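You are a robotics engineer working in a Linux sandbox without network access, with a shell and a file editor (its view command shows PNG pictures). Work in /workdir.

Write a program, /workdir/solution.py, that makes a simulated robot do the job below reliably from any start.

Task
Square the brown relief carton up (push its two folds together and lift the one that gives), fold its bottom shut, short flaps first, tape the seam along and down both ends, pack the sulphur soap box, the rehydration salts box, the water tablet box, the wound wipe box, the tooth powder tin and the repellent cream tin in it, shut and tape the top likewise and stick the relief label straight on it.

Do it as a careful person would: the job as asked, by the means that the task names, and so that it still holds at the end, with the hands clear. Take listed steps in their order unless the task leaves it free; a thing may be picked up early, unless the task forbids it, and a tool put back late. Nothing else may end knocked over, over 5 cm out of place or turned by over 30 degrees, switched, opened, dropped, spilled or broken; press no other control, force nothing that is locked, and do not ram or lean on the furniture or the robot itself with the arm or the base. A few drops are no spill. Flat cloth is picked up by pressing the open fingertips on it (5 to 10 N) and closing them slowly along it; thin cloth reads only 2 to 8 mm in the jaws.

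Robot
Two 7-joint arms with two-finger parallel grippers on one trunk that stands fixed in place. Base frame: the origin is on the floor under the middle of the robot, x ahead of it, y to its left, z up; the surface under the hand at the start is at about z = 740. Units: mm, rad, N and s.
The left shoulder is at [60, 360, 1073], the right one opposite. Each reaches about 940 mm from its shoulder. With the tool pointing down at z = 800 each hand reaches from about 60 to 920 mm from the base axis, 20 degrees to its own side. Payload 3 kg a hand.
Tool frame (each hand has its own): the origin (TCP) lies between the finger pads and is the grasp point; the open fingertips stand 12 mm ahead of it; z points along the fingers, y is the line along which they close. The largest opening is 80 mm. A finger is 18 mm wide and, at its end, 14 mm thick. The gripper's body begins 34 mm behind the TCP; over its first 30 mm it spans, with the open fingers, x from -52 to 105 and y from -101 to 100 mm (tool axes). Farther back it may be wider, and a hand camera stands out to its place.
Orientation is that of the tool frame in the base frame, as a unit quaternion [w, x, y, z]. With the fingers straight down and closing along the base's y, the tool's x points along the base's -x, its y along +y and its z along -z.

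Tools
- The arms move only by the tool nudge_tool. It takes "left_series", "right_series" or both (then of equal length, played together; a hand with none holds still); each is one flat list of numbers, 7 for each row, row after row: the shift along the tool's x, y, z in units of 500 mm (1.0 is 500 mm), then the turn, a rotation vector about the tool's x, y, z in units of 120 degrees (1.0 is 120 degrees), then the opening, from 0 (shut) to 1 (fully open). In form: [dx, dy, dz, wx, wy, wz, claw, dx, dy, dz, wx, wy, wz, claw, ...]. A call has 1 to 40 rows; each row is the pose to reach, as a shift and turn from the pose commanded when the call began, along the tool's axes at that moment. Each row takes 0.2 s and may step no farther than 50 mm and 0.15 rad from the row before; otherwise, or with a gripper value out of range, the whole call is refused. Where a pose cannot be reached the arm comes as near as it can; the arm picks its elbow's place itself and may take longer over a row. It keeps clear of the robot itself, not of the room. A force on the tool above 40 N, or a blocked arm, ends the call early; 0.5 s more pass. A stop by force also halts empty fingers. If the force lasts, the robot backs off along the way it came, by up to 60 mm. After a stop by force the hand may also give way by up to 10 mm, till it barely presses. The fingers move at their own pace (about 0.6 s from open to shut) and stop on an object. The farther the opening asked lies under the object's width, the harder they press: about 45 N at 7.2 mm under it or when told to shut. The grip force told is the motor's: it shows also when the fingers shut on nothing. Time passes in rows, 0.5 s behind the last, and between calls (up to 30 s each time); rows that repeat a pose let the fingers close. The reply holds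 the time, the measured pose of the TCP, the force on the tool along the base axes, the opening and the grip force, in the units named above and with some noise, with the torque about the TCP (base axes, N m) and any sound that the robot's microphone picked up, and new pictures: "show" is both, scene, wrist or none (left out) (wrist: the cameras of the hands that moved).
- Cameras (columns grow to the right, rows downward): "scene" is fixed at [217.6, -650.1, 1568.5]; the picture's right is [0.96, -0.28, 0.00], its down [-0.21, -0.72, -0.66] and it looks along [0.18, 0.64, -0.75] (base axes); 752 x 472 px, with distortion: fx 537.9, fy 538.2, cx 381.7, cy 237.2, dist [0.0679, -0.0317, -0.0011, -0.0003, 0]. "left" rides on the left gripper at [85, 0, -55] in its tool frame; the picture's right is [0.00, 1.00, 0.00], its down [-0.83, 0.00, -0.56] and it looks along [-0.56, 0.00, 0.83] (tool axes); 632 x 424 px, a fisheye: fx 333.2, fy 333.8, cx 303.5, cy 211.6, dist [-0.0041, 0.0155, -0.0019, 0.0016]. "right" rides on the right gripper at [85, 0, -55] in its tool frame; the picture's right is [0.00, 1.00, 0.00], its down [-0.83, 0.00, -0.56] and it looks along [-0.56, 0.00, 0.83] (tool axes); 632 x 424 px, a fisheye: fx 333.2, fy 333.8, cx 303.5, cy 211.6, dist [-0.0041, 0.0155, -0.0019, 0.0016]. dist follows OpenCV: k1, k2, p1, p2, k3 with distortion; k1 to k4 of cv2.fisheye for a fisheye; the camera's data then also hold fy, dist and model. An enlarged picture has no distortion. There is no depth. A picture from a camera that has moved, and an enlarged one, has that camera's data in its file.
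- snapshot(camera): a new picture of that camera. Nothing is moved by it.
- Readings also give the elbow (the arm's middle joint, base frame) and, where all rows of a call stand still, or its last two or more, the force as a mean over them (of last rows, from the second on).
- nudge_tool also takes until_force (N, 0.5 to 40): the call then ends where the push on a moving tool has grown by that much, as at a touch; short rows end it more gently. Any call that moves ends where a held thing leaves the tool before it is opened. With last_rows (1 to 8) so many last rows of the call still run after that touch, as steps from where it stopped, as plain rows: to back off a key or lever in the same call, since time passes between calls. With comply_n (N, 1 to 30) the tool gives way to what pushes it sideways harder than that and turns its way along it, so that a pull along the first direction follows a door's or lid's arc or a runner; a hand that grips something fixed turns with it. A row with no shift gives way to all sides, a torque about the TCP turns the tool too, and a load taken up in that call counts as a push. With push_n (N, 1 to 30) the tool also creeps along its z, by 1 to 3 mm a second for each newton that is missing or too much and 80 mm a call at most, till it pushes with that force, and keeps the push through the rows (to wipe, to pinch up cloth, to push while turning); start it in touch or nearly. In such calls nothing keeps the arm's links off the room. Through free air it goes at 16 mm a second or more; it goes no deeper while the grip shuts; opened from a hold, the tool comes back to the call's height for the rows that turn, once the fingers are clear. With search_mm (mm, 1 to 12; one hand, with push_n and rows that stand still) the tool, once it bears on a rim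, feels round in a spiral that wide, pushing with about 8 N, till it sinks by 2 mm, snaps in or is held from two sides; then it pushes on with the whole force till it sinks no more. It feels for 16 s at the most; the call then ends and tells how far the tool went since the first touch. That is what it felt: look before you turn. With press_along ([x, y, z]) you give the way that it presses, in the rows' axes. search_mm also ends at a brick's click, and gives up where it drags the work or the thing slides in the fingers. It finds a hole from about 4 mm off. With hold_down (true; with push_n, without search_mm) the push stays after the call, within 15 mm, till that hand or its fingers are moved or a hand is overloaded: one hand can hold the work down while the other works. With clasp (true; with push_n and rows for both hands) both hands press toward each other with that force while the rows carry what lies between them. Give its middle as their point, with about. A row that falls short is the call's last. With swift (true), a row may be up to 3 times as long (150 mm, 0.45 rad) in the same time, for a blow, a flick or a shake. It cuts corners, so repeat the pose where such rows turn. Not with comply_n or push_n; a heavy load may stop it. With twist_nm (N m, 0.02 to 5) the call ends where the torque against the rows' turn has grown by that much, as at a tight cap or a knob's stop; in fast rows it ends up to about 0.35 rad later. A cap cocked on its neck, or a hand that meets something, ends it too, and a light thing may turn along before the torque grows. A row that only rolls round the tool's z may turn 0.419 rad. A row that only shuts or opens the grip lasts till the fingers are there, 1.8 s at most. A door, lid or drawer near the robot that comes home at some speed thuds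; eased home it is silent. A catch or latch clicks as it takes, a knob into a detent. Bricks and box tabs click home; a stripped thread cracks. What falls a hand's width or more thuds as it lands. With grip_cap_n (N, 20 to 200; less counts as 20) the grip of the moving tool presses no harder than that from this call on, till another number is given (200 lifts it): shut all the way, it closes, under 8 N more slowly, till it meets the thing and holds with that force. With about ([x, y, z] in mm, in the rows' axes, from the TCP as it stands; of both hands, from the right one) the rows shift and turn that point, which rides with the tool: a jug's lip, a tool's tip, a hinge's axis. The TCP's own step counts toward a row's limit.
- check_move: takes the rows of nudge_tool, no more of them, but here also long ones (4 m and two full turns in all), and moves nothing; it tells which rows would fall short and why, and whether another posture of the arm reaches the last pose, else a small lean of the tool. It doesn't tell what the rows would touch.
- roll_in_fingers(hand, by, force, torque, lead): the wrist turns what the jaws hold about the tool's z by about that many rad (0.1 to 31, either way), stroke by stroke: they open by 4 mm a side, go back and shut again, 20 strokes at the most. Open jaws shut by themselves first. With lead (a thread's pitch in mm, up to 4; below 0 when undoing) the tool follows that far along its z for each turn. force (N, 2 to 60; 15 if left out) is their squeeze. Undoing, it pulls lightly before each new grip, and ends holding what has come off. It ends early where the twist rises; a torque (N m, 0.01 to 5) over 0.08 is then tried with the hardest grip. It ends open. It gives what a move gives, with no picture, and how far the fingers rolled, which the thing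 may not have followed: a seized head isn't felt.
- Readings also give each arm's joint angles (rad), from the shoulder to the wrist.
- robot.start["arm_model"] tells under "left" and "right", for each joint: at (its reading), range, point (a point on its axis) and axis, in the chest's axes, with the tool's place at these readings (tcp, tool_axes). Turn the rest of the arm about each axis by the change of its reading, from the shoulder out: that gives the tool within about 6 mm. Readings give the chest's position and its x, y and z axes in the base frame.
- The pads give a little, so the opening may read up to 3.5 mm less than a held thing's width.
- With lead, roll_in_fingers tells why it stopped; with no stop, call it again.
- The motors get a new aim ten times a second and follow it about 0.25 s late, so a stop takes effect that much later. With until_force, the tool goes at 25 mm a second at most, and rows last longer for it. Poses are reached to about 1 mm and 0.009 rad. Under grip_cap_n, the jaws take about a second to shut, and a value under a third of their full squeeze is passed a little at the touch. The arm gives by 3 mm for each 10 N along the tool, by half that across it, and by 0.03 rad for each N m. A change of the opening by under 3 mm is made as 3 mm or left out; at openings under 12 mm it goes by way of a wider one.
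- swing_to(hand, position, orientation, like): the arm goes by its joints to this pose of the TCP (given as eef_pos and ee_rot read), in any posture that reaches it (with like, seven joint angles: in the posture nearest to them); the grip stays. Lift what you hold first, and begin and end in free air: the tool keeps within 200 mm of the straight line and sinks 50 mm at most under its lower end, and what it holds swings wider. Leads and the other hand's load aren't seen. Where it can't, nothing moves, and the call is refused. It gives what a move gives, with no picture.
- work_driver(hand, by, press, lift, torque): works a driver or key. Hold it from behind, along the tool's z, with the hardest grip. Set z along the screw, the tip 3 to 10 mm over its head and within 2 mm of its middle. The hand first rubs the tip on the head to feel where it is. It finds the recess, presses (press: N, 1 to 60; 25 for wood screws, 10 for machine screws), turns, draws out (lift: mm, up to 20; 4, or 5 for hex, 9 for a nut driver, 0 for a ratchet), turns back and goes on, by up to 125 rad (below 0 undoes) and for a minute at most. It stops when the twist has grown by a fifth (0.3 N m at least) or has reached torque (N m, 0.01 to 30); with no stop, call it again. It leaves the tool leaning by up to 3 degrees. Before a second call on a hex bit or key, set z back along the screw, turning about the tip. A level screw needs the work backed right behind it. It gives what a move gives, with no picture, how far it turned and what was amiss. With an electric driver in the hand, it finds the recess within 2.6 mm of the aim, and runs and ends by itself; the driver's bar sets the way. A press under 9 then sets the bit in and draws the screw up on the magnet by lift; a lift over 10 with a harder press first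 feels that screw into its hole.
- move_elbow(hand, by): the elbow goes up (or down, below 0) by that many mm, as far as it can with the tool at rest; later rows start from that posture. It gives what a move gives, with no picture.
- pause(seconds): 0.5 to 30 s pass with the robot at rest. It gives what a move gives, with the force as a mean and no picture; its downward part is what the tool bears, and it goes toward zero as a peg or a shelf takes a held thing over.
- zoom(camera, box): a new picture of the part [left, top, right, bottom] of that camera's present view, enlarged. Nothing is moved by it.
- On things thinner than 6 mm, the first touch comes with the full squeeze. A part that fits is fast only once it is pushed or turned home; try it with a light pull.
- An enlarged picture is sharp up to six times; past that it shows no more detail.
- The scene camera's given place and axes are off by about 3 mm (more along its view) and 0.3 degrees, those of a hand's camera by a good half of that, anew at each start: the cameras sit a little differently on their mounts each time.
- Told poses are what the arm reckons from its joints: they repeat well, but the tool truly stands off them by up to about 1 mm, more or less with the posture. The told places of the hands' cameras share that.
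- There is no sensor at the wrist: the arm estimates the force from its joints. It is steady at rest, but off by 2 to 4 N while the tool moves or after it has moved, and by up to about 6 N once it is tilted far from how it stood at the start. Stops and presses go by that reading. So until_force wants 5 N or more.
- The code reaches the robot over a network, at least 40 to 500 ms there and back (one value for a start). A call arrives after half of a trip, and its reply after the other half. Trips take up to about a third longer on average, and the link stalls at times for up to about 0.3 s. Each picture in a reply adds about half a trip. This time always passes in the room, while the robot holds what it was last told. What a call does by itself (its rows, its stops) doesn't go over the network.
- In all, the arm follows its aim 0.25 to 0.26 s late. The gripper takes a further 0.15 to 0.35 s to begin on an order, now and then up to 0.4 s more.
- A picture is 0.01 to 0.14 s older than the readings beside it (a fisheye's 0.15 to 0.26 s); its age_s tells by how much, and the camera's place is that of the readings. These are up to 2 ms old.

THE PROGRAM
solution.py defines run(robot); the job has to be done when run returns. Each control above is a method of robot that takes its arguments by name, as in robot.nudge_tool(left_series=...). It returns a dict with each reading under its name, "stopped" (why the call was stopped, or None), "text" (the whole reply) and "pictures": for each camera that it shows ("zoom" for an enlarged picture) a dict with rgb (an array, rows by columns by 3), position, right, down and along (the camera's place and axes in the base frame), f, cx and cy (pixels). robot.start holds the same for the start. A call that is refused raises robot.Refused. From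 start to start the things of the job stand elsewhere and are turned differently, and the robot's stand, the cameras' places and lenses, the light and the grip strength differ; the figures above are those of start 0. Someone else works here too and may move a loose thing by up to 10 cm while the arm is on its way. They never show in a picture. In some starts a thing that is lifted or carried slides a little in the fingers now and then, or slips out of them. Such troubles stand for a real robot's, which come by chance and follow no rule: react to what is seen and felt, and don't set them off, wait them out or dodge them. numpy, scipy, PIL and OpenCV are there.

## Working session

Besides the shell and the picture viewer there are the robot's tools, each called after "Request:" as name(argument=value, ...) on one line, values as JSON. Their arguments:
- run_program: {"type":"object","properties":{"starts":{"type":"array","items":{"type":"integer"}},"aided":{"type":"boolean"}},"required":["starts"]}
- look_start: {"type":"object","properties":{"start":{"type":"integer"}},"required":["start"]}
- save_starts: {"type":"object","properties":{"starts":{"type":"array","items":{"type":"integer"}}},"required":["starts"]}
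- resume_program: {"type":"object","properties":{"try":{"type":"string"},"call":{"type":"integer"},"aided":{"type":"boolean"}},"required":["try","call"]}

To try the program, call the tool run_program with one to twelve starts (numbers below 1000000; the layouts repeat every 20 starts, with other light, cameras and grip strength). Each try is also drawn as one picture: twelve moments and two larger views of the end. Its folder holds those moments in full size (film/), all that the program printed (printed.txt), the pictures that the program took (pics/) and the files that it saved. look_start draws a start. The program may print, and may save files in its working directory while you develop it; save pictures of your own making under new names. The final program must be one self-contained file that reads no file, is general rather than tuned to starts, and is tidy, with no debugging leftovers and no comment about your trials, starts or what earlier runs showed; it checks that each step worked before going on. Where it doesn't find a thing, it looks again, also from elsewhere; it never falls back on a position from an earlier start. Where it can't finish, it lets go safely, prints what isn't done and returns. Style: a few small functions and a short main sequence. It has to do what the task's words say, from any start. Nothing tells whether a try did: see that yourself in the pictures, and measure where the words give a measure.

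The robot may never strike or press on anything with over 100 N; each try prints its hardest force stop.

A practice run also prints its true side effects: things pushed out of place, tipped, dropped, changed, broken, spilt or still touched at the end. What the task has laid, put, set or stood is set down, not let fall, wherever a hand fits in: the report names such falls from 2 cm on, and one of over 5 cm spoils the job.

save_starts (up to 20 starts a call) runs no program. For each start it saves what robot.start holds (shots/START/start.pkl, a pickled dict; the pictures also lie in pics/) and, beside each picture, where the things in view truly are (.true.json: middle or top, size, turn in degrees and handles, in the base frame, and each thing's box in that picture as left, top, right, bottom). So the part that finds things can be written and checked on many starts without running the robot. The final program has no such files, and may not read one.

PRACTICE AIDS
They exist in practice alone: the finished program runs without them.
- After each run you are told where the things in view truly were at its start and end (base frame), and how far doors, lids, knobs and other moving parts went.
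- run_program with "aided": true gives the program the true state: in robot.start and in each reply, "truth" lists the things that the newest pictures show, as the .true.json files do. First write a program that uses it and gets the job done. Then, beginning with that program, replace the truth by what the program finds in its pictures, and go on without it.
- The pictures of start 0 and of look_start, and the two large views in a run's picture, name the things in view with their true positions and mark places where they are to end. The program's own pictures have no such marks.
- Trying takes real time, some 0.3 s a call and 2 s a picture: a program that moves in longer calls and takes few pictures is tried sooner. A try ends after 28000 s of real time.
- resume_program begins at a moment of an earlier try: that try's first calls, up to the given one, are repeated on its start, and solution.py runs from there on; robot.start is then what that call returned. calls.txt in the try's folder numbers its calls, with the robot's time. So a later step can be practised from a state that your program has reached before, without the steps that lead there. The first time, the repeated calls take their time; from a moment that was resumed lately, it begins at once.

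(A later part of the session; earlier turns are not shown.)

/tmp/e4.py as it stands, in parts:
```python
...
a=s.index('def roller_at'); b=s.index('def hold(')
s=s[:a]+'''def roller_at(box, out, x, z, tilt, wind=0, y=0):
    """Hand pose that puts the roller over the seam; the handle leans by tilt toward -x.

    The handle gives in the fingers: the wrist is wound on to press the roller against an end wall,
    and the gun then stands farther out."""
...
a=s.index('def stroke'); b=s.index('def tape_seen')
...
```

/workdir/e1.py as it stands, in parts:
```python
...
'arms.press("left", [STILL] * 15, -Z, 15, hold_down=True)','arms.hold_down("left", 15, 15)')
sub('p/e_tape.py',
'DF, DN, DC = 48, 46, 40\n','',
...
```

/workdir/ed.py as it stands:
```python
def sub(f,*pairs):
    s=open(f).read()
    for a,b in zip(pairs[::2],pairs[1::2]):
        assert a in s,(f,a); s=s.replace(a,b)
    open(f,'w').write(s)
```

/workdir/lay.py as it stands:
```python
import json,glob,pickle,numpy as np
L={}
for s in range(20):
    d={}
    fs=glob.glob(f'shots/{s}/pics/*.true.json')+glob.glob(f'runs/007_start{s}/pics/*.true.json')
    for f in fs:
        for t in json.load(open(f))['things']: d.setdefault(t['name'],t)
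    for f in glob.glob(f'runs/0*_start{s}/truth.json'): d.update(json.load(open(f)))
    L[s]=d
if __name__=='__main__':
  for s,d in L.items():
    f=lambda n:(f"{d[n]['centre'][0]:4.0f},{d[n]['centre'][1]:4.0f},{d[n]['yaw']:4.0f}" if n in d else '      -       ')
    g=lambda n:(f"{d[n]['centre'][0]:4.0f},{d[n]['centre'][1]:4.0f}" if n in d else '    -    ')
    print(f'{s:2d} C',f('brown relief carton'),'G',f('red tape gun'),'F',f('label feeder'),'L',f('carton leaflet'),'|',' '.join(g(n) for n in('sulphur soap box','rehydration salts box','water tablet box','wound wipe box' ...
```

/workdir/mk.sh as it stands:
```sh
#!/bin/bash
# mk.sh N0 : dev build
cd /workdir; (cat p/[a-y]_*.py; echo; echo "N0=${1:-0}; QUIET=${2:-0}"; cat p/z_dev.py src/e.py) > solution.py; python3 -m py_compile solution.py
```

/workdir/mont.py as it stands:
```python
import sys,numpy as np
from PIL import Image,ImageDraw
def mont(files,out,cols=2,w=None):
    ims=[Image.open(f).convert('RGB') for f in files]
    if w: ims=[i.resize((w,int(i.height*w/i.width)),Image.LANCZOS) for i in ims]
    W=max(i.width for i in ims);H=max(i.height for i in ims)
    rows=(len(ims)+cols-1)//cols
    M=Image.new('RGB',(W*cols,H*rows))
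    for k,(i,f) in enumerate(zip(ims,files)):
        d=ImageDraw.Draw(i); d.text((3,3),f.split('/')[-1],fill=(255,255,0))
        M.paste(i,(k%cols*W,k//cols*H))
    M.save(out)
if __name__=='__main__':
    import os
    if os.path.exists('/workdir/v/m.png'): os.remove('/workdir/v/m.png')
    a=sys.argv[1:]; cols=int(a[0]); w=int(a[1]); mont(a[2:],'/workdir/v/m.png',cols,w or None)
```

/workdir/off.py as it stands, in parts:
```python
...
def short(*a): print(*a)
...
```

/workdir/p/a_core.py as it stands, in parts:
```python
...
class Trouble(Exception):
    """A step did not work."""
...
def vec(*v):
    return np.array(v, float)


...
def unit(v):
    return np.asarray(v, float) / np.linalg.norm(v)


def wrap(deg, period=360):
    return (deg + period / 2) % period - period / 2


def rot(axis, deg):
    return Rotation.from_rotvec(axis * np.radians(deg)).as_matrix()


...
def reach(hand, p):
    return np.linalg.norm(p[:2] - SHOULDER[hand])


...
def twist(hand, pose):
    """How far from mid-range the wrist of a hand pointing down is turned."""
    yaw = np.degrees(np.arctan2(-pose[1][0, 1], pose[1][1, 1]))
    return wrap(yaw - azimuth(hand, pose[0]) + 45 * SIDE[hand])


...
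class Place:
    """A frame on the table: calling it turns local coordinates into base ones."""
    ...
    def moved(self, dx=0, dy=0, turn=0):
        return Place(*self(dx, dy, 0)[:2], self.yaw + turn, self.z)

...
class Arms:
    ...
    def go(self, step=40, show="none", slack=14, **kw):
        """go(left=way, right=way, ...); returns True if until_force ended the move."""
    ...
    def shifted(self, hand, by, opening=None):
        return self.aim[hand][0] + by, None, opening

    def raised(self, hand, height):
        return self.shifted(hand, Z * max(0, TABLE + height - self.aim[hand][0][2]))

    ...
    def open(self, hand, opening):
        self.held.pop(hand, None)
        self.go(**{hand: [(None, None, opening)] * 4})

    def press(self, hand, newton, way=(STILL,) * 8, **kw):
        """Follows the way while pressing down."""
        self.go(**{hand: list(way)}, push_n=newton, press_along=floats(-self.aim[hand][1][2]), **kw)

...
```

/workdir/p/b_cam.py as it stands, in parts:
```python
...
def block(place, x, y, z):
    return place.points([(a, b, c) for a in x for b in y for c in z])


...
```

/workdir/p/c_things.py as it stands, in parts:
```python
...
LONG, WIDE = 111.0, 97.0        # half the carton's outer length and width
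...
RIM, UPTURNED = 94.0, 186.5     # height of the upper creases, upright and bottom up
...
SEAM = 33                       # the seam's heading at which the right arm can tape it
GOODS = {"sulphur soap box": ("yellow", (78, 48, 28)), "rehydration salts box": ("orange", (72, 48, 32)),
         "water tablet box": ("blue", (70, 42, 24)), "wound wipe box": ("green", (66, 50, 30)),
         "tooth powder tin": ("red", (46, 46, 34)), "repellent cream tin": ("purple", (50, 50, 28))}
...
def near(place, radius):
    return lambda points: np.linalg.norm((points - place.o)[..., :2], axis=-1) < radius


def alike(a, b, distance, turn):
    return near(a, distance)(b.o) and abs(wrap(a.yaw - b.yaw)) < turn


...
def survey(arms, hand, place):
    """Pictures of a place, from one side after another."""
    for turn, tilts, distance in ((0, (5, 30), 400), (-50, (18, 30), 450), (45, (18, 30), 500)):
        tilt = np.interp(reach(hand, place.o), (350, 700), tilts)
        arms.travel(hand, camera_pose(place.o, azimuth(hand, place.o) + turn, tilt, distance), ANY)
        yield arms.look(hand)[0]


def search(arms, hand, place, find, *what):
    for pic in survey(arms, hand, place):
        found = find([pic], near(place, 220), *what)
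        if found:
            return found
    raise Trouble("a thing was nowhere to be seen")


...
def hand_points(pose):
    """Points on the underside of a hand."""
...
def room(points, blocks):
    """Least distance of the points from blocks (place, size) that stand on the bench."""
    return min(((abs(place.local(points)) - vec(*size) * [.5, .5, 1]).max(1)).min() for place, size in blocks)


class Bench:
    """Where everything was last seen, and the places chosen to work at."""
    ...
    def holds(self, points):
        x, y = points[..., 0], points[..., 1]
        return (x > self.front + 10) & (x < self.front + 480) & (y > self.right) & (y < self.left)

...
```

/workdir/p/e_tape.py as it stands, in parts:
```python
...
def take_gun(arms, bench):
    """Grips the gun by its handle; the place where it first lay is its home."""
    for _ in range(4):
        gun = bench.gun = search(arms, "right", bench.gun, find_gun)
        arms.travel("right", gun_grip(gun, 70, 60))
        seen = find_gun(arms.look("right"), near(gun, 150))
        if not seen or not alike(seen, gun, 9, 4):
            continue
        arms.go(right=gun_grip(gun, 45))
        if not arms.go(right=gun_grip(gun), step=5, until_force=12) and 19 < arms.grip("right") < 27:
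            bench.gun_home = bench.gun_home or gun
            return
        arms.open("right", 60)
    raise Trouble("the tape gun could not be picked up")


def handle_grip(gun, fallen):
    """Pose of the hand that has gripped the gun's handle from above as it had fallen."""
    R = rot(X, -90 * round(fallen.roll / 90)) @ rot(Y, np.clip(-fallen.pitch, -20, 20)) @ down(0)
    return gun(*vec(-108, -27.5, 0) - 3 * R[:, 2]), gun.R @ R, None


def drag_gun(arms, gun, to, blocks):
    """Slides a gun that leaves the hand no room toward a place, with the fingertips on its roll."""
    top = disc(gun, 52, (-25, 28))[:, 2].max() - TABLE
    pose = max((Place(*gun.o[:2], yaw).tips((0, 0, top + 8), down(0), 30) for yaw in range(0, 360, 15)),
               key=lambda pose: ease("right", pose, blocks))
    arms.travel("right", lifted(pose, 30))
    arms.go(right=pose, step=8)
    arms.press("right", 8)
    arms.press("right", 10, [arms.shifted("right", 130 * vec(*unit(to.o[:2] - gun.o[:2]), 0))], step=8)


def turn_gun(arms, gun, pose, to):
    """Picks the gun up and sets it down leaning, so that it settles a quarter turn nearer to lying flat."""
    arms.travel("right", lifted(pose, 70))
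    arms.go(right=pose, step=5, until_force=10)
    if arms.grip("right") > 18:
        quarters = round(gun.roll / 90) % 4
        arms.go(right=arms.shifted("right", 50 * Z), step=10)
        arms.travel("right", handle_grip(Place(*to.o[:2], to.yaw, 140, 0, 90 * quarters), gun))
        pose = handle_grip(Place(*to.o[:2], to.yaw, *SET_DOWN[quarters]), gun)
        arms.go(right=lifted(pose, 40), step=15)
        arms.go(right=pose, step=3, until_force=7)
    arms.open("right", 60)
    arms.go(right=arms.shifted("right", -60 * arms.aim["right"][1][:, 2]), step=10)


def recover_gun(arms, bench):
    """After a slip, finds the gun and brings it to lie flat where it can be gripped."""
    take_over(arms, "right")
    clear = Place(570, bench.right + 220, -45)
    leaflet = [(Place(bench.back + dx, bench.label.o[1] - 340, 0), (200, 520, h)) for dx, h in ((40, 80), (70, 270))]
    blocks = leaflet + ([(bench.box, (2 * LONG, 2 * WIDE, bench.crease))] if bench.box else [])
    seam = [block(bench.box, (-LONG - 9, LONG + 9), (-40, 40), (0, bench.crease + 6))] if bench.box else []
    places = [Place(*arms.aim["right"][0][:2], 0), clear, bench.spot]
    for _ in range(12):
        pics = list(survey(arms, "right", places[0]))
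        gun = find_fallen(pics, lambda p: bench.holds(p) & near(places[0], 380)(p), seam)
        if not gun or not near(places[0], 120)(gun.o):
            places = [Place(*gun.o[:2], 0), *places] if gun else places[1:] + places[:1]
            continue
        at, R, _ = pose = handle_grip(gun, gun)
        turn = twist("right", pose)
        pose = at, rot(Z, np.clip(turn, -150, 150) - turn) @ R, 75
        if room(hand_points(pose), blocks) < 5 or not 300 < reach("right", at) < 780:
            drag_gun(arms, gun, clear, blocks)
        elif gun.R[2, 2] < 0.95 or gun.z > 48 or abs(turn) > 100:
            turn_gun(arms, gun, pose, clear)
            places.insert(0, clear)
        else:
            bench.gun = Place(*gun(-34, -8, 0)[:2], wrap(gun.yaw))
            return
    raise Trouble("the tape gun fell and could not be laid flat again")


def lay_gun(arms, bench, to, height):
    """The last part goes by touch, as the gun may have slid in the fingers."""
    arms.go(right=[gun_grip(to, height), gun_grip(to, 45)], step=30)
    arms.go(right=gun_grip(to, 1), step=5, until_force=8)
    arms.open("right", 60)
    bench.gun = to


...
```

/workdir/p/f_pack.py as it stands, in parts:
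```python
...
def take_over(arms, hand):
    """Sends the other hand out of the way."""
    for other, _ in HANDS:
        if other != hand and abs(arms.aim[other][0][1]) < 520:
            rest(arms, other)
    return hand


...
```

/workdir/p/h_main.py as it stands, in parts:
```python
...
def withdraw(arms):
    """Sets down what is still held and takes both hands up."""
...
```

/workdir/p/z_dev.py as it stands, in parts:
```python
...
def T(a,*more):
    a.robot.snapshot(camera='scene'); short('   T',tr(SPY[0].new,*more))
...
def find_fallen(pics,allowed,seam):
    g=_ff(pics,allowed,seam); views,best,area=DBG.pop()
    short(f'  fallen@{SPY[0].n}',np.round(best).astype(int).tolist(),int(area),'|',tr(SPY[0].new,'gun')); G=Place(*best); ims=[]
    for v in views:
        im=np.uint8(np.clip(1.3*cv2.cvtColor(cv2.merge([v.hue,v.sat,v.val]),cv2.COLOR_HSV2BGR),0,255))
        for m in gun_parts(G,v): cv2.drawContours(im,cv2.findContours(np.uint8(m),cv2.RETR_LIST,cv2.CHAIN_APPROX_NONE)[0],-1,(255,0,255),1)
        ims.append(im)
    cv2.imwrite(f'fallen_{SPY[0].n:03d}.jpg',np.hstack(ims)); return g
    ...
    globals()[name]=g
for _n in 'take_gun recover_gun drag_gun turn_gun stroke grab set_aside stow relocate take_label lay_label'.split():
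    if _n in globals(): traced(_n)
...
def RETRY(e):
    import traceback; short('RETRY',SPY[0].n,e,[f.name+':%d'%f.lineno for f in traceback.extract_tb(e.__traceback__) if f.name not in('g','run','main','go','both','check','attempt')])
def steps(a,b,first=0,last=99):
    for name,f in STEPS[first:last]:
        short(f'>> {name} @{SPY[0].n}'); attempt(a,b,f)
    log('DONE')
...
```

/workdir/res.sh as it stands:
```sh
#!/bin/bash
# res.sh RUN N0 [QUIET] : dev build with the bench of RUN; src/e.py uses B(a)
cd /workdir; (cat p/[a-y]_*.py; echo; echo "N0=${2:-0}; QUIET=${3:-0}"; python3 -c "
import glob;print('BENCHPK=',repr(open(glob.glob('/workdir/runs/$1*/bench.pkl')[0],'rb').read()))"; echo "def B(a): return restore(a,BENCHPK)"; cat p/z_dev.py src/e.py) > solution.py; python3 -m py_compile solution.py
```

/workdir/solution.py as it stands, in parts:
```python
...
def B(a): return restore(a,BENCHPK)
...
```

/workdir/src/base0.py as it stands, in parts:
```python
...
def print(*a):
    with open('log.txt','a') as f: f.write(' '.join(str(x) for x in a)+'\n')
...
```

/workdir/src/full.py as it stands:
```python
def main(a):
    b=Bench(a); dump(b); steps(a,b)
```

```bash
cd /workdir; sed -n 156,168p runs/126_start2/calls.txt | cut -c1-100 | tr '\n' ';'; cat > t_spot.py <<'E'
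from off import *
from lay import L
FR={220:(0,1,3,7,8,11,12,17),270:(10,),320:(4,6,9,13,14,15),370:(2,5,16),420:(18,19)}
BK={}
for f in sorted(glob.glob('runs/1*/short.txt')):
    for l in open(f):
        if l.startswith('edges'): BK[int(f.split('start')[1].split('/')[0])%20]=(float(l.split()[4]),l.split('spot')[1].strip(),float(l.split()[2]))
for s in range(20):
    b=Bench.__new__(Bench); T=L[s]; b.front=[f for f in FR if s in FR[f]][0]; b.back=BK.get(s,(b.front+450,))[0]
    t=T['relief label']; b.label=Place(*t['centre'][:2],t['yaw']+90)
    b.feeder=[(b.label.moved(28), (120, 118, 76)), (b.label, (110, 91, 76))]
    b.goods={n:(Place(*T[n]['centre'][:2],T[n]['yaw']),GOODS[n][1]) for n in GOODS if n in T}
    box=max([Place(b.front + dx, b.label.o[1] - dy, SEAM) for dx in range(110, 290, 10) for dy in range(150, 340, 10)],key=b.worth)
    feeder = np.vstack([block(p, (-l / 2, l / 2), (-w / 2, w / 2), (0,)) for p, (l, w, _) in b.feeder]); tail=box(-380,0,0)
    m=(770 - reach("left", box.o), reach("right", box.o) - 380, reach("right", tail) - 100, reach("right", tail-vec(53,53,0))-95, room(feeder, [(box, (250, 390, 99)), (box.moved(190), (140, 110, 99))]), b.back - 195 - box.o[0], box.o[0] - b.front - 120)
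    print(f'{s:2d} f{b.front} lab{t["centre"][:2]}',box.o[:2].astype(int).tolist(),np.round(m).astype(int).tolist(),BK.get(s))
E
python3 t_spot.py
```

```text
156 433.6 s nudge_tool;157 435.8 s nudge_tool;158 438.1 s nudge_tool;159 440.4 s nudge_tool;160 441.4 s nudge_tool;161 444.4 s swing_to;162 446.9 s nudge_tool;163 447.9 s nudge_tool;164 450.2 s swing_to;165 451.7 s nudge_tool;166 452.7 s nudge_tool;167 453.8 s nudge_tool;168 456.2 s swing_to; 0 f220 lab[541.0, 164.0] [490, -166] [91, 92, 12, -7, 34, -3, 150] (682.0, '(480,-136,33.0) worth 36', -768.0)
 1 f220 lab[453.0, 59.0] [460, -261] [31, 32, 35, 68, 37, 31, 120] (686.0, '(464,-270,33.0) worth 56', -860.0)
 2 f370 lab[655.0, -25.0] [500, -255] [14, 72, 58, 74, 14, 103, 10] (798.0, '(502,-254,33.0) worth 11', -964.0)
 3 f220 lab[516.0, 116.0] [470, -214] [65, 55, 10, 25, 34, 5, 130] (670.0, '(470,-215,33.0) worth 24', -816.0)
 4 f320 lab[639.0, 122.0] [500, -208] [52, 86, 33, 33, 81, 107, 60] (802.0, '(510,-199,33.0) worth 65', -816.0)
 5 f370 lab[682.0, 171.0] [580, -159] [35, 177, 101, 65, 70, 87, 90] (862.0, '(522,-139,33.0) worth 65', -812.0)
 6 f320 lab[639.0, 7.0] [460, -273] [21, 29, 45, 80, 48, 143, 20] (798.0, '(460,-272,33.0) worth 53', -912.0)
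 7 f220 lab[516.0, 116.0] [470, -214] [65, 55, 10, 25, 34, 5, 130] (670.0, '(470,-215,33.0) worth 25', -812.0)
 8 f220 lab[516.0, -34.0] [440, -294] [14, 6, 54, 99, 9, 35, 100] (670.0, '(440,-296,33.0) worth 40', -964.0)
 9 f320 lab[616.0, 66.0] [470, -254] [32, 43, 36, 64, 66, 105, 30] (770.0, '(500,-233,33.0) worth 53', -864.0)
10 f270 lab[586.0, 12.0] [460, -258] [34, 33, 33, 65, 38, 103, 70] (758.0, '(492,-249,33.0) worth 57', -912.0)
11 f220 lab[516.0, 66.0] [450, -254] [43, 24, 24, 60, 34, 25, 110] (670.0, '(460,-264,33.0) worth 50', -860.0)
12 f220 lab[508.0, 59.0] [460, -261] [31, 32, 35, 68, 32, 63, 120] (718.0, '(470,-262,33.0) worth 57', -912.0)
13 f320 lab[628.0, 98.0] [490, -222] [46, 72, 31, 40, 74, 57, 50] (742.0, '(500,-229,33.0) worth 65', -860.0)
14 f320 lab[634.0, 172.0] [550, -148] [64, 154, 71, 33, 53, 81, 110] (826.0, '(510,-119,33.0) worth 65', -764.0)
15 f320 lab[626.0, -37.0] [460, -277] [18, 29, 48, 84, 24, 151, 20] (806.0, '(470,-268,33.0) worth 15', -964.0)
16 f370 lab[666.0, 116.0] [520, -214] [34, 103, 54, 49, 74, 111, 30] (826.0, '(522,-214,33.0) worth 65', -820.0)
17 f220 lab[516.0, 16.0] [450, -274] [26, 19, 40, 80, 17, 29, 110] (674.0, '(450,-283,33.0) worth 53', -912.0)
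18 f420 lab[716.0, 16.0] [550, -224] [8, 129, 85, 76, 24, 133, 10] (878.0, '(550,-214,33.0) worth 43', -912.0)
19 f420 lab[744.0, 12.0] [550, -218] [12, 130, 83, 72, 11, 137, 10] (882.0, '(550,-217,33.0) worth 17', -912.0)
```

```bash
cd /workdir; cat > src/e.py <<'E'
def main(a):
    b=B(a); b.box=Place(502,-253,34.6); b.crease=UPTURNED; b.flaps=(90,90,90,90); b.park=Place(572,-789,0)
    a.open("right",60); recover_gun(a,b); a.go(right=a.raised("right",180)); steps(a,b,8,10)
E
./res.sh 126_start2 158 1
```

```text
(no output)
```

Request:
resume_program(try="126_start2", call=158, aided=true)

```text
start 2: the program ran to its end; ended at 659 s after 95 calls; force stops 1, the hardest at 40 N; side effects: none; picture: runs/128_start2/film.png
truly, at the start (base frame, mm): brown relief carton middle [474.0, -235.0, 742.0], turned -77.0 degrees; sulphur soap box middle [457.0, 142.0, 754.0], turned 134.0 degrees; brown relief carton inside top [435.0, -243.0, 838.0], turned -77.0 degrees; rehydration salts box middle [481.0, 11.0, 756.0], turned -164.0 degrees; water tablet box middle [581.0, 120.0, 752.0], turned 178.0 degrees; wound wipe box middle [442.0, -72.0, 755.0], turned -174.0 degrees; tooth powder tin middle [666.0, 91.0, 757.0], turned -93.0 degrees; repellent cream tin middle [728.0, 169.0, 754.0], turned -162.0 degrees; relief label middle [655.0, -25.0, 815.0], turned -92.0 degrees; brown relief carton back top flap middle [607.0, -399.0, 752.0], turned to 0.0 degrees (shut 90.0, open 0.0); brown relief carton right top flap middle [607.0, -415.0, 745.0], turned to -0.0 degrees (shut 90.0, open 0.0); brown relief carton left top flap middle [558.0, -200.0, 749.0], turned to 0.0 degrees (shut 90.0, open 0.0); brown relief carton front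 top flap middle [565.0, -214.0, 742.0], turned to 0.0 degrees (shut 90.0, open 0.0); brown relief carton back wall middle [516.0, -420.0, 752.0], turned to 178.0 degrees (shut 90.0, open 0.0); label feeder middle [683.0, -25.0, 777.0], turned -92.0 degrees; brown relief carton left wall middle [471.0, -220.0, 749.0], turned to 2.0 degrees (shut 90.0, open 0.0)
truly, at the end (base frame, mm): brown relief carton middle [443.0, -154.0, 881.0], turned -149.0 degrees; sulphur soap box middle [457.0, 142.0, 754.0], turned 134.0 degrees; rehydration salts box middle [488.0, 14.0, 756.0], turned 90.0 degrees; water tablet box middle [581.0, 120.0, 752.0], turned 178.0 degrees; wound wipe box middle [547.0, 191.0, 755.0], turned -90.0 degrees; tooth powder tin middle [666.0, 91.0, 757.0], turned -93.0 degrees; repellent cream tin middle [728.0, 169.0, 754.0], turned -162.0 degrees; relief label middle [655.0, -25.0, 815.0], turned -92.0 degrees; red tape gun middle [623.0, -581.0, 769.0], turned -148.0 degrees; brown relief carton back top flap middle [545.0, -318.0, 788.0], turned to 1.0 degrees (shut 90.0, open 0.0); brown relief carton back wall middle [545.0, -319.0, 881.0], turned to 89.5 degrees (shut 90.0, open 0.0); yellow hanger peg middle [463.0, 637.0, 789.0], turned -90.0 degrees; yellow hanger peg middle [507.0, 637.0, 789.0], turned -90.0 degrees; yellow hanger peg middle [551.0, 637.0, 789.0], turned -90.0 degrees; yellow hanger peg middle [595.0, 637.0, 789.0], turned -90.0 degrees; brown relief carton back bottom flap middle [520.0, -278.0, 927.0], turned to 90.1 degrees (shut 90.0, open 0.0)
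truly, parts that move: brown relief carton back top flap turns from 90 (shut) to 0 (open) degrees: 0 at the start, -0.3 to 1 on the way, 1 at the end; brown relief carton right top flap turns from 90 (shut) to 0 (open) degrees: -0 at the start, -0 to -0 on the way, -0 at the end; brown relief carton left top flap turns from 90 (shut) to 0 (open) degrees: 0 at the start, 0 to 0 on the way, 0 at the end; brown relief carton front top flap turns from 90 (shut) to 0 (open) degrees: 0 at the start, 0 to 2.4 on the way, 1.6 at the end; brown relief carton back wall turns from 90 (shut) to 0 (open) degrees: 178 at the start, 45.4 to 178 on the way, 89.5 at the end; brown relief carton left wall turns from 90 (shut) to 0 (open) degrees: 2 at the start, 2 to 134.6 on the way, 90.5 at the end; brown relief carton back bottom flap turns from 90 (shut) to 0 (open) degrees: 0 at the start, 0 to 90.3 on the way, 90.1 at the end; brown relief carton right bottom flap turns from 90 (shut) to 0 (open) degrees: -0 at the start, -0 to 146 on the way, 90.1 at the end
```

```bash
cd /workdir; cut -c1-200 runs/128_start2/short.txt | tail -30; python3 mont.py 1 750 $(ls runs/128_start2/fallen_*.jpg | head -5)
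```

```text
> recover_gun @159
  fallen@174 [640, -353, 207, 32, 0, -6] 8005 | 
  fallen@186 [641, -356, 207, 30, 0, -1] 7633 | 
> drag_gun @186
  fallen@204 [621, -483, 208, 27, 2, -1] 10969 | 
  fallen@216 [620, -483, 208, 29, -1, 2] 10049 | 
> drag_gun @216
  fallen@234 [600, -609, 212, 28, 1, 363] 11412 | 
  fallen@246 [599, -608, 212, 29, 1, 1] 10474 | 
> drag_gun @246
252[658] r[598,-610,806] F[-1,-2,1] in row 2 (right hand): the force on the tool passed its limit at 40 N (the readings are from after the stop); the commande
TROUBLE 252 stopped in row 2 (right hand): the force on the tool passed its limit at 40 N (the readings are from after the stop); the commanded pose is now the measured one ['recover_gun:1029', 'drag_
```

View /workdir/v/m.png

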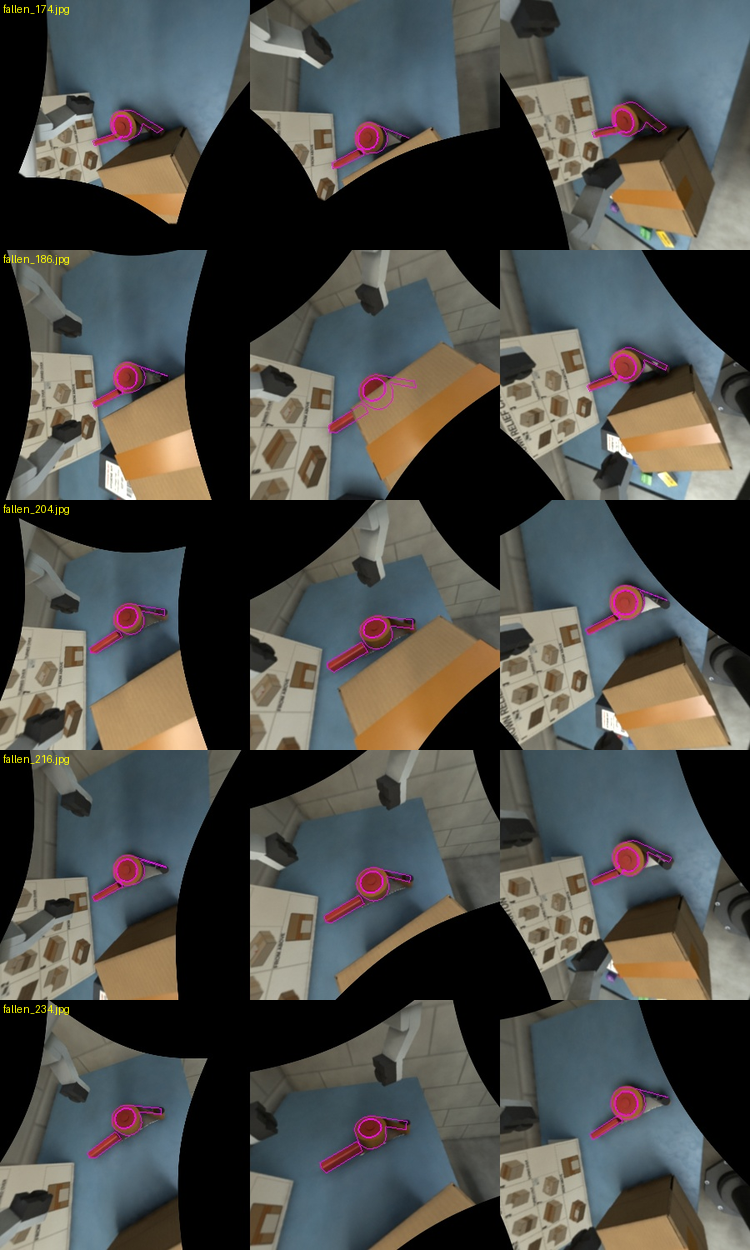

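```bash
cd /workdir; grep -A7 "> drag_gun" runs/128_start2/log.txt | cut -c1-170
```

```text
> drag_gun @186
187[502] r[548,-447,1138] F[1,0,0] 
188[505]S r[641,-356,1010] F[1,-2,0] 
189[507] r[643,-356,850] F[1,-1,-1] 
190[508] r[642,-356,820] F[1,0,-1] 
191[511] r[643,-356,810] F[-4,0,9] 
192[515] r[621,-482,810] F[2,3,8] 
193[518] r[618,-483,1007] F[1,-2,-1] 
--
> drag_gun @216
217[577] r[511,-554,1138] F[1,0,0] 
218[579]S r[620,-483,1010] F[0,0,-1] 
219[580] r[619,-483,849] F[2,0,-1] 
220[582] r[619,-483,818] F[1,-1,-2] 
221[584] r[618,-483,806] F[-3,-1,9] 
222[589] r[595,-610,806] F[2,4,8] 
223[591] r[594,-610,1008] F[1,-1,0] 
--
> drag_gun @246
247[648] r[474,-656,1136] F[1,0,0] 
248[651]S r[599,-608,1010] F[0,0,-2] 
249[653] r[597,-608,849] F[0,-2,-2] 
250[654] r[597,-608,819] F[0,-2,0] 
251[657] r[598,-608,806] F[-1,-1,8] 
252[658] r[598,-610,806] F[-1,-2,1] in row 2 (right hand): the force on the tool passed its limit at 40 N (the readings are from after the stop); the commande
TROUBLE 252 stopped in row 2 (right hand): the force on the tool passed its limit at 40 N (the readings are from after the stop); the commanded pose is now the measured o
```

```bash
cd /workdir; python3 - <<'E'
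from ed import sub
s=open('p/e_tape.py').read()
a=s.index('def recover_gun'); b=s.index('def lay_gun')
s=s[:a]+'''def tend_gun(arms, bench, gun):
    """Brings a fallen gun a step nearer to lying flat and free; gives where it has gone, or None if it needs no more."""
    clear = Place(570, bench.right + 220, -45)
    blocks = [(Place(bench.back + dx, bench.label.o[1] - 340, 0), (200, 520, h)) for dx, h in ((40, 80), (70, 270))]
    blocks += [(bench.box, (2 * LONG, 2 * WIDE, bench.crease))] if bench.box else []
    at, R, _ = pose = handle_grip(gun, gun)
    turn = twist("right", pose)
    pose = at, rot(Z, np.clip(turn, -150, 150) - turn) @ R, 75
    if room(hand_points(pose), blocks) < 5 or not 300 < reach("right", at) < 780:
        return drag_gun(arms, gun, clear, blocks)
    if gun.R[2, 2] < 0.95 or gun.z > 48 or abs(turn) > 100:
        return turn_gun(arms, gun, pose, clear)


def recover_gun(arms, bench):
    """Finds a gun that has fallen and brings it to lie flat where it can be gripped."""
    take_over(arms, "right")
    seam = [block(bench.box, (-LONG - 9, LONG + 9), (-40, 40), (0, bench.crease + 6))] if bench.box else []
    places = [bench.gun, Place(570, bench.right + 220, 0), bench.spot]
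    for _ in range(14):
        pics = list(survey(arms, "right", places[0]))
        gun = find_fallen(pics, lambda p: bench.holds(p) & near(places[0], 380)(p), seam)
        if not gun or not near(places[0], 120)(gun.o):
            places = [Place(*gun.o[:2], 0), *places] if gun else places[1:] + places[:1]
            continue
        try:
            places.insert(0, tend_gun(arms, bench, gun))
        except Trouble as trouble:
            RETRY(trouble)
            withdraw(arms)
        if not places[0]:
            return Place(*gun(-34, -8, 0)[:2], wrap(gun.yaw))
    raise Trouble("the tape gun fell and could not be laid flat again")


def locate_gun(arms, bench):
    try:
        bench.gun = search(arms, "right", bench.gun, find_gun)
    except Trouble:
        bench.gun = recover_gun(arms, bench)
    return bench.gun


'''+s[b:]
open('p/e_tape.py','w').write(s)
sub('p/e_tape.py',
'''        gun = bench.gun = search(arms, "right", bench.gun, find_gun)
''','''        gun = locate_gun(arms, bench)
''',
'''        bench.gun = search(arms, "right", bench.gun, find_gun)
        if alike(bench.gun, to, 25, 12):
''','''        if alike(locate_gun(arms, bench), to, 25, 12):
''',
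'''        arms.open("right", 60)
        recover_gun(arms, bench)
''','''        arms.open("right", 60)
        bench.gun = Place(*arms.aim["right"][0][:2], 0)
        bench.gun = recover_gun(arms, bench)
''',
'''    arms.press("right", 10, [arms.shifted("right", 130 * vec(*unit(to.o[:2] - gun.o[:2]), 0))], step=8)
''','''    by = 150 * vec(*unit(to.o[:2] - gun.o[:2]), 0)
    arms.press("right", 8, [arms.shifted("right", by)], step=8)
    return Place(*(gun.o + by)[:2], 0)
''',
'''    arms.go(right=arms.shifted("right", -60 * arms.aim["right"][1][:, 2]), step=10)
''','''    arms.go(right=arms.shifted("right", -60 * arms.aim["right"][1][:, 2]), step=10)
    return Place(*arms.aim["right"][0][:2], 0)
''')
sub('p/z_dev.py',"take_gun recover_gun","take_gun recover_gun")
E
cat > src/e.py <<'E'
def main(a):
    b=B(a); b.box=Place(502,-253,34.6); b.crease=UPTURNED; b.flaps=(90,90,90,90); b.park=Place(572,-789,0)
    a.open("right",60); b.gun=Place(*a.aim['right'][0][:2],0); b.gun=recover_gun(a,b); a.go(right=a.raised("right",180)); steps(a,b,8,10)
E
./res.sh 126_start2 158 1
```

```text
(no output)
```

Request:
resume_program(try="126_start2", call=158, aided=true)

```text
start 2: the program ran to its end; ended at 683 s after 109 calls; force stops 0; side effects: none; picture: runs/129_start2/film.png
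truly, at the start (base frame, mm): brown relief carton middle [474.0, -235.0, 742.0], turned -77.0 degrees; sulphur soap box middle [457.0, 142.0, 754.0], turned 134.0 degrees; brown relief carton inside top [435.0, -243.0, 838.0], turned -77.0 degrees; rehydration salts box middle [481.0, 11.0, 756.0], turned -164.0 degrees; water tablet box middle [581.0, 120.0, 752.0], turned 178.0 degrees; wound wipe box middle [442.0, -72.0, 755.0], turned -174.0 degrees; tooth powder tin middle [666.0, 91.0, 757.0], turned -93.0 degrees; repellent cream tin middle [728.0, 169.0, 754.0], turned -162.0 degrees; relief label middle [655.0, -25.0, 815.0], turned -92.0 degrees; brown relief carton back top flap middle [607.0, -399.0, 752.0], turned to 0.0 degrees (shut 90.0, open 0.0); brown relief carton right top flap middle [607.0, -415.0, 745.0], turned to -0.0 degrees (shut 90.0, open 0.0); brown relief carton left top flap middle [558.0, -200.0, 749.0], turned to 0.0 degrees (shut 90.0, open 0.0); brown relief carton front top flap middle [565.0, -214.0, 742.0], turned to 0.0 degrees (shut 90.0, open 0.0); brown relief carton back wall middle [516.0, -420.0, 752.0], turned to 178.0 degrees (shut 90.0, open 0.0); label feeder middle [683.0, -25.0, 777.0], turned -92.0 degrees; brown relief carton left wall middle [471.0, -220.0, 749.0], turned to 2.0 degrees (shut 90.0, open 0.0)
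truly, at the end (base frame, mm): brown relief carton middle [472.0, -159.0, 787.0], turned 9.0 degrees; sulphur soap box middle [457.0, 142.0, 754.0], turned 134.0 degrees; rehydration salts box middle [488.0, 14.0, 756.0], turned 90.0 degrees; water tablet box middle [581.0, 120.0, 752.0], turned 178.0 degrees; wound wipe box middle [547.0, 191.0, 755.0], turned -90.0 degrees; tooth powder tin middle [666.0, 91.0, 757.0], turned -93.0 degrees; repellent cream tin middle [728.0, 169.0, 754.0], turned -162.0 degrees; relief label middle [655.0, -25.0, 815.0], turned -92.0 degrees; brown relief carton back top flap middle [501.0, -350.0, 881.0], turned to 0.4 degrees (shut 90.0, open 0.0); brown relief carton front top flap middle [472.0, -160.0, 881.0], turned to 1.4 degrees (shut 90.0, open 0.0); brown relief carton left top flap middle [376.0, -273.0, 877.0], turned to 0.0 degrees (shut 90.0, open 0.0); brown relief carton right top flap middle [597.0, -237.0, 877.0], turned to -0.0 degrees (shut 90.0, open 0.0)
truly, parts that move: brown relief carton back top flap turns from 90 (shut) to 0 (open) degrees: 0 at the start, 0 to 0.5 on the way, 0.4 at the end; brown relief carton right top flap turns from 90 (shut) to 0 (open) degrees: -0 at the start, -0 to -0 on the way, -0 at the end; brown relief carton left top flap turns from 90 (shut) to 0 (open) degrees: 0 at the start, 0 to 0 on the way, 0 at the end; brown relief carton front top flap turns from 90 (shut) to 0 (open) degrees: 0 at the start, 0 to 2 on the way, 1.4 at the end; brown relief carton back wall turns from 90 (shut) to 0 (open) degrees: 178 at the start, 89.5 to 178 on the way, 89.5 at the end; brown relief carton left wall turns from 90 (shut) to 0 (open) degrees: 2 at the start, 2 to 90.5 on the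 way, 90.5 at the end; brown relief carton front bottom flap turns from 90 (shut) to 0 (open) degrees: 90.3 at the start, 90.2 to 90.3 on the way, 90.2 at the end; brown relief carton left bottom flap turns from 90 (shut) to 0 (open) degrees: 90.1 at the start, 90 to 90.1 on the way, 90 at the end
```

```bash
cd /workdir; cut -c1-200 runs/129_start2/short.txt | tail -40
```

```text
> recover_gun @159
  fallen@174 [422, -469, 210, 31, 1, 357] 8571 | 
  fallen@186 [424, -469, 211, 29, 1, 0] 8657 | 
> drag_gun @186
  fallen@204 [497, -601, 211, 29, 0, 1] 10579 | 
> turn_gun @204
  fallen@229 [573, -745, 315, 28, 2, 361] 11074 | [540,-725,769] y-45 t0
>> lay the tape gun aside @230
  fit@234 gun (543,-725,-44.5)  0.96 | [540,-725,769] y-45 t0
> take_gun @234
  fit@238 gun (543,-727,-45.0)  0.95 | [540,-725,769] y-45 t0
  fit@242 gun (546,-729,-44.6)  0.91 | [540,-725,769] y-45 t0
  fit@254 gun (571,-790,0.6)  0.95 | [569,-792,769] y0 t0
>> turn the carton upright @254
  fit@267 carton (487,-255,9.6) [0, 2, -1, 1, 0] 0.99 | C[472,-159,787] y9 t90
```

```bash
cd /workdir; cp src/full.py src/e.py; ./mk.sh 0 1
```

```text
(no output)
```

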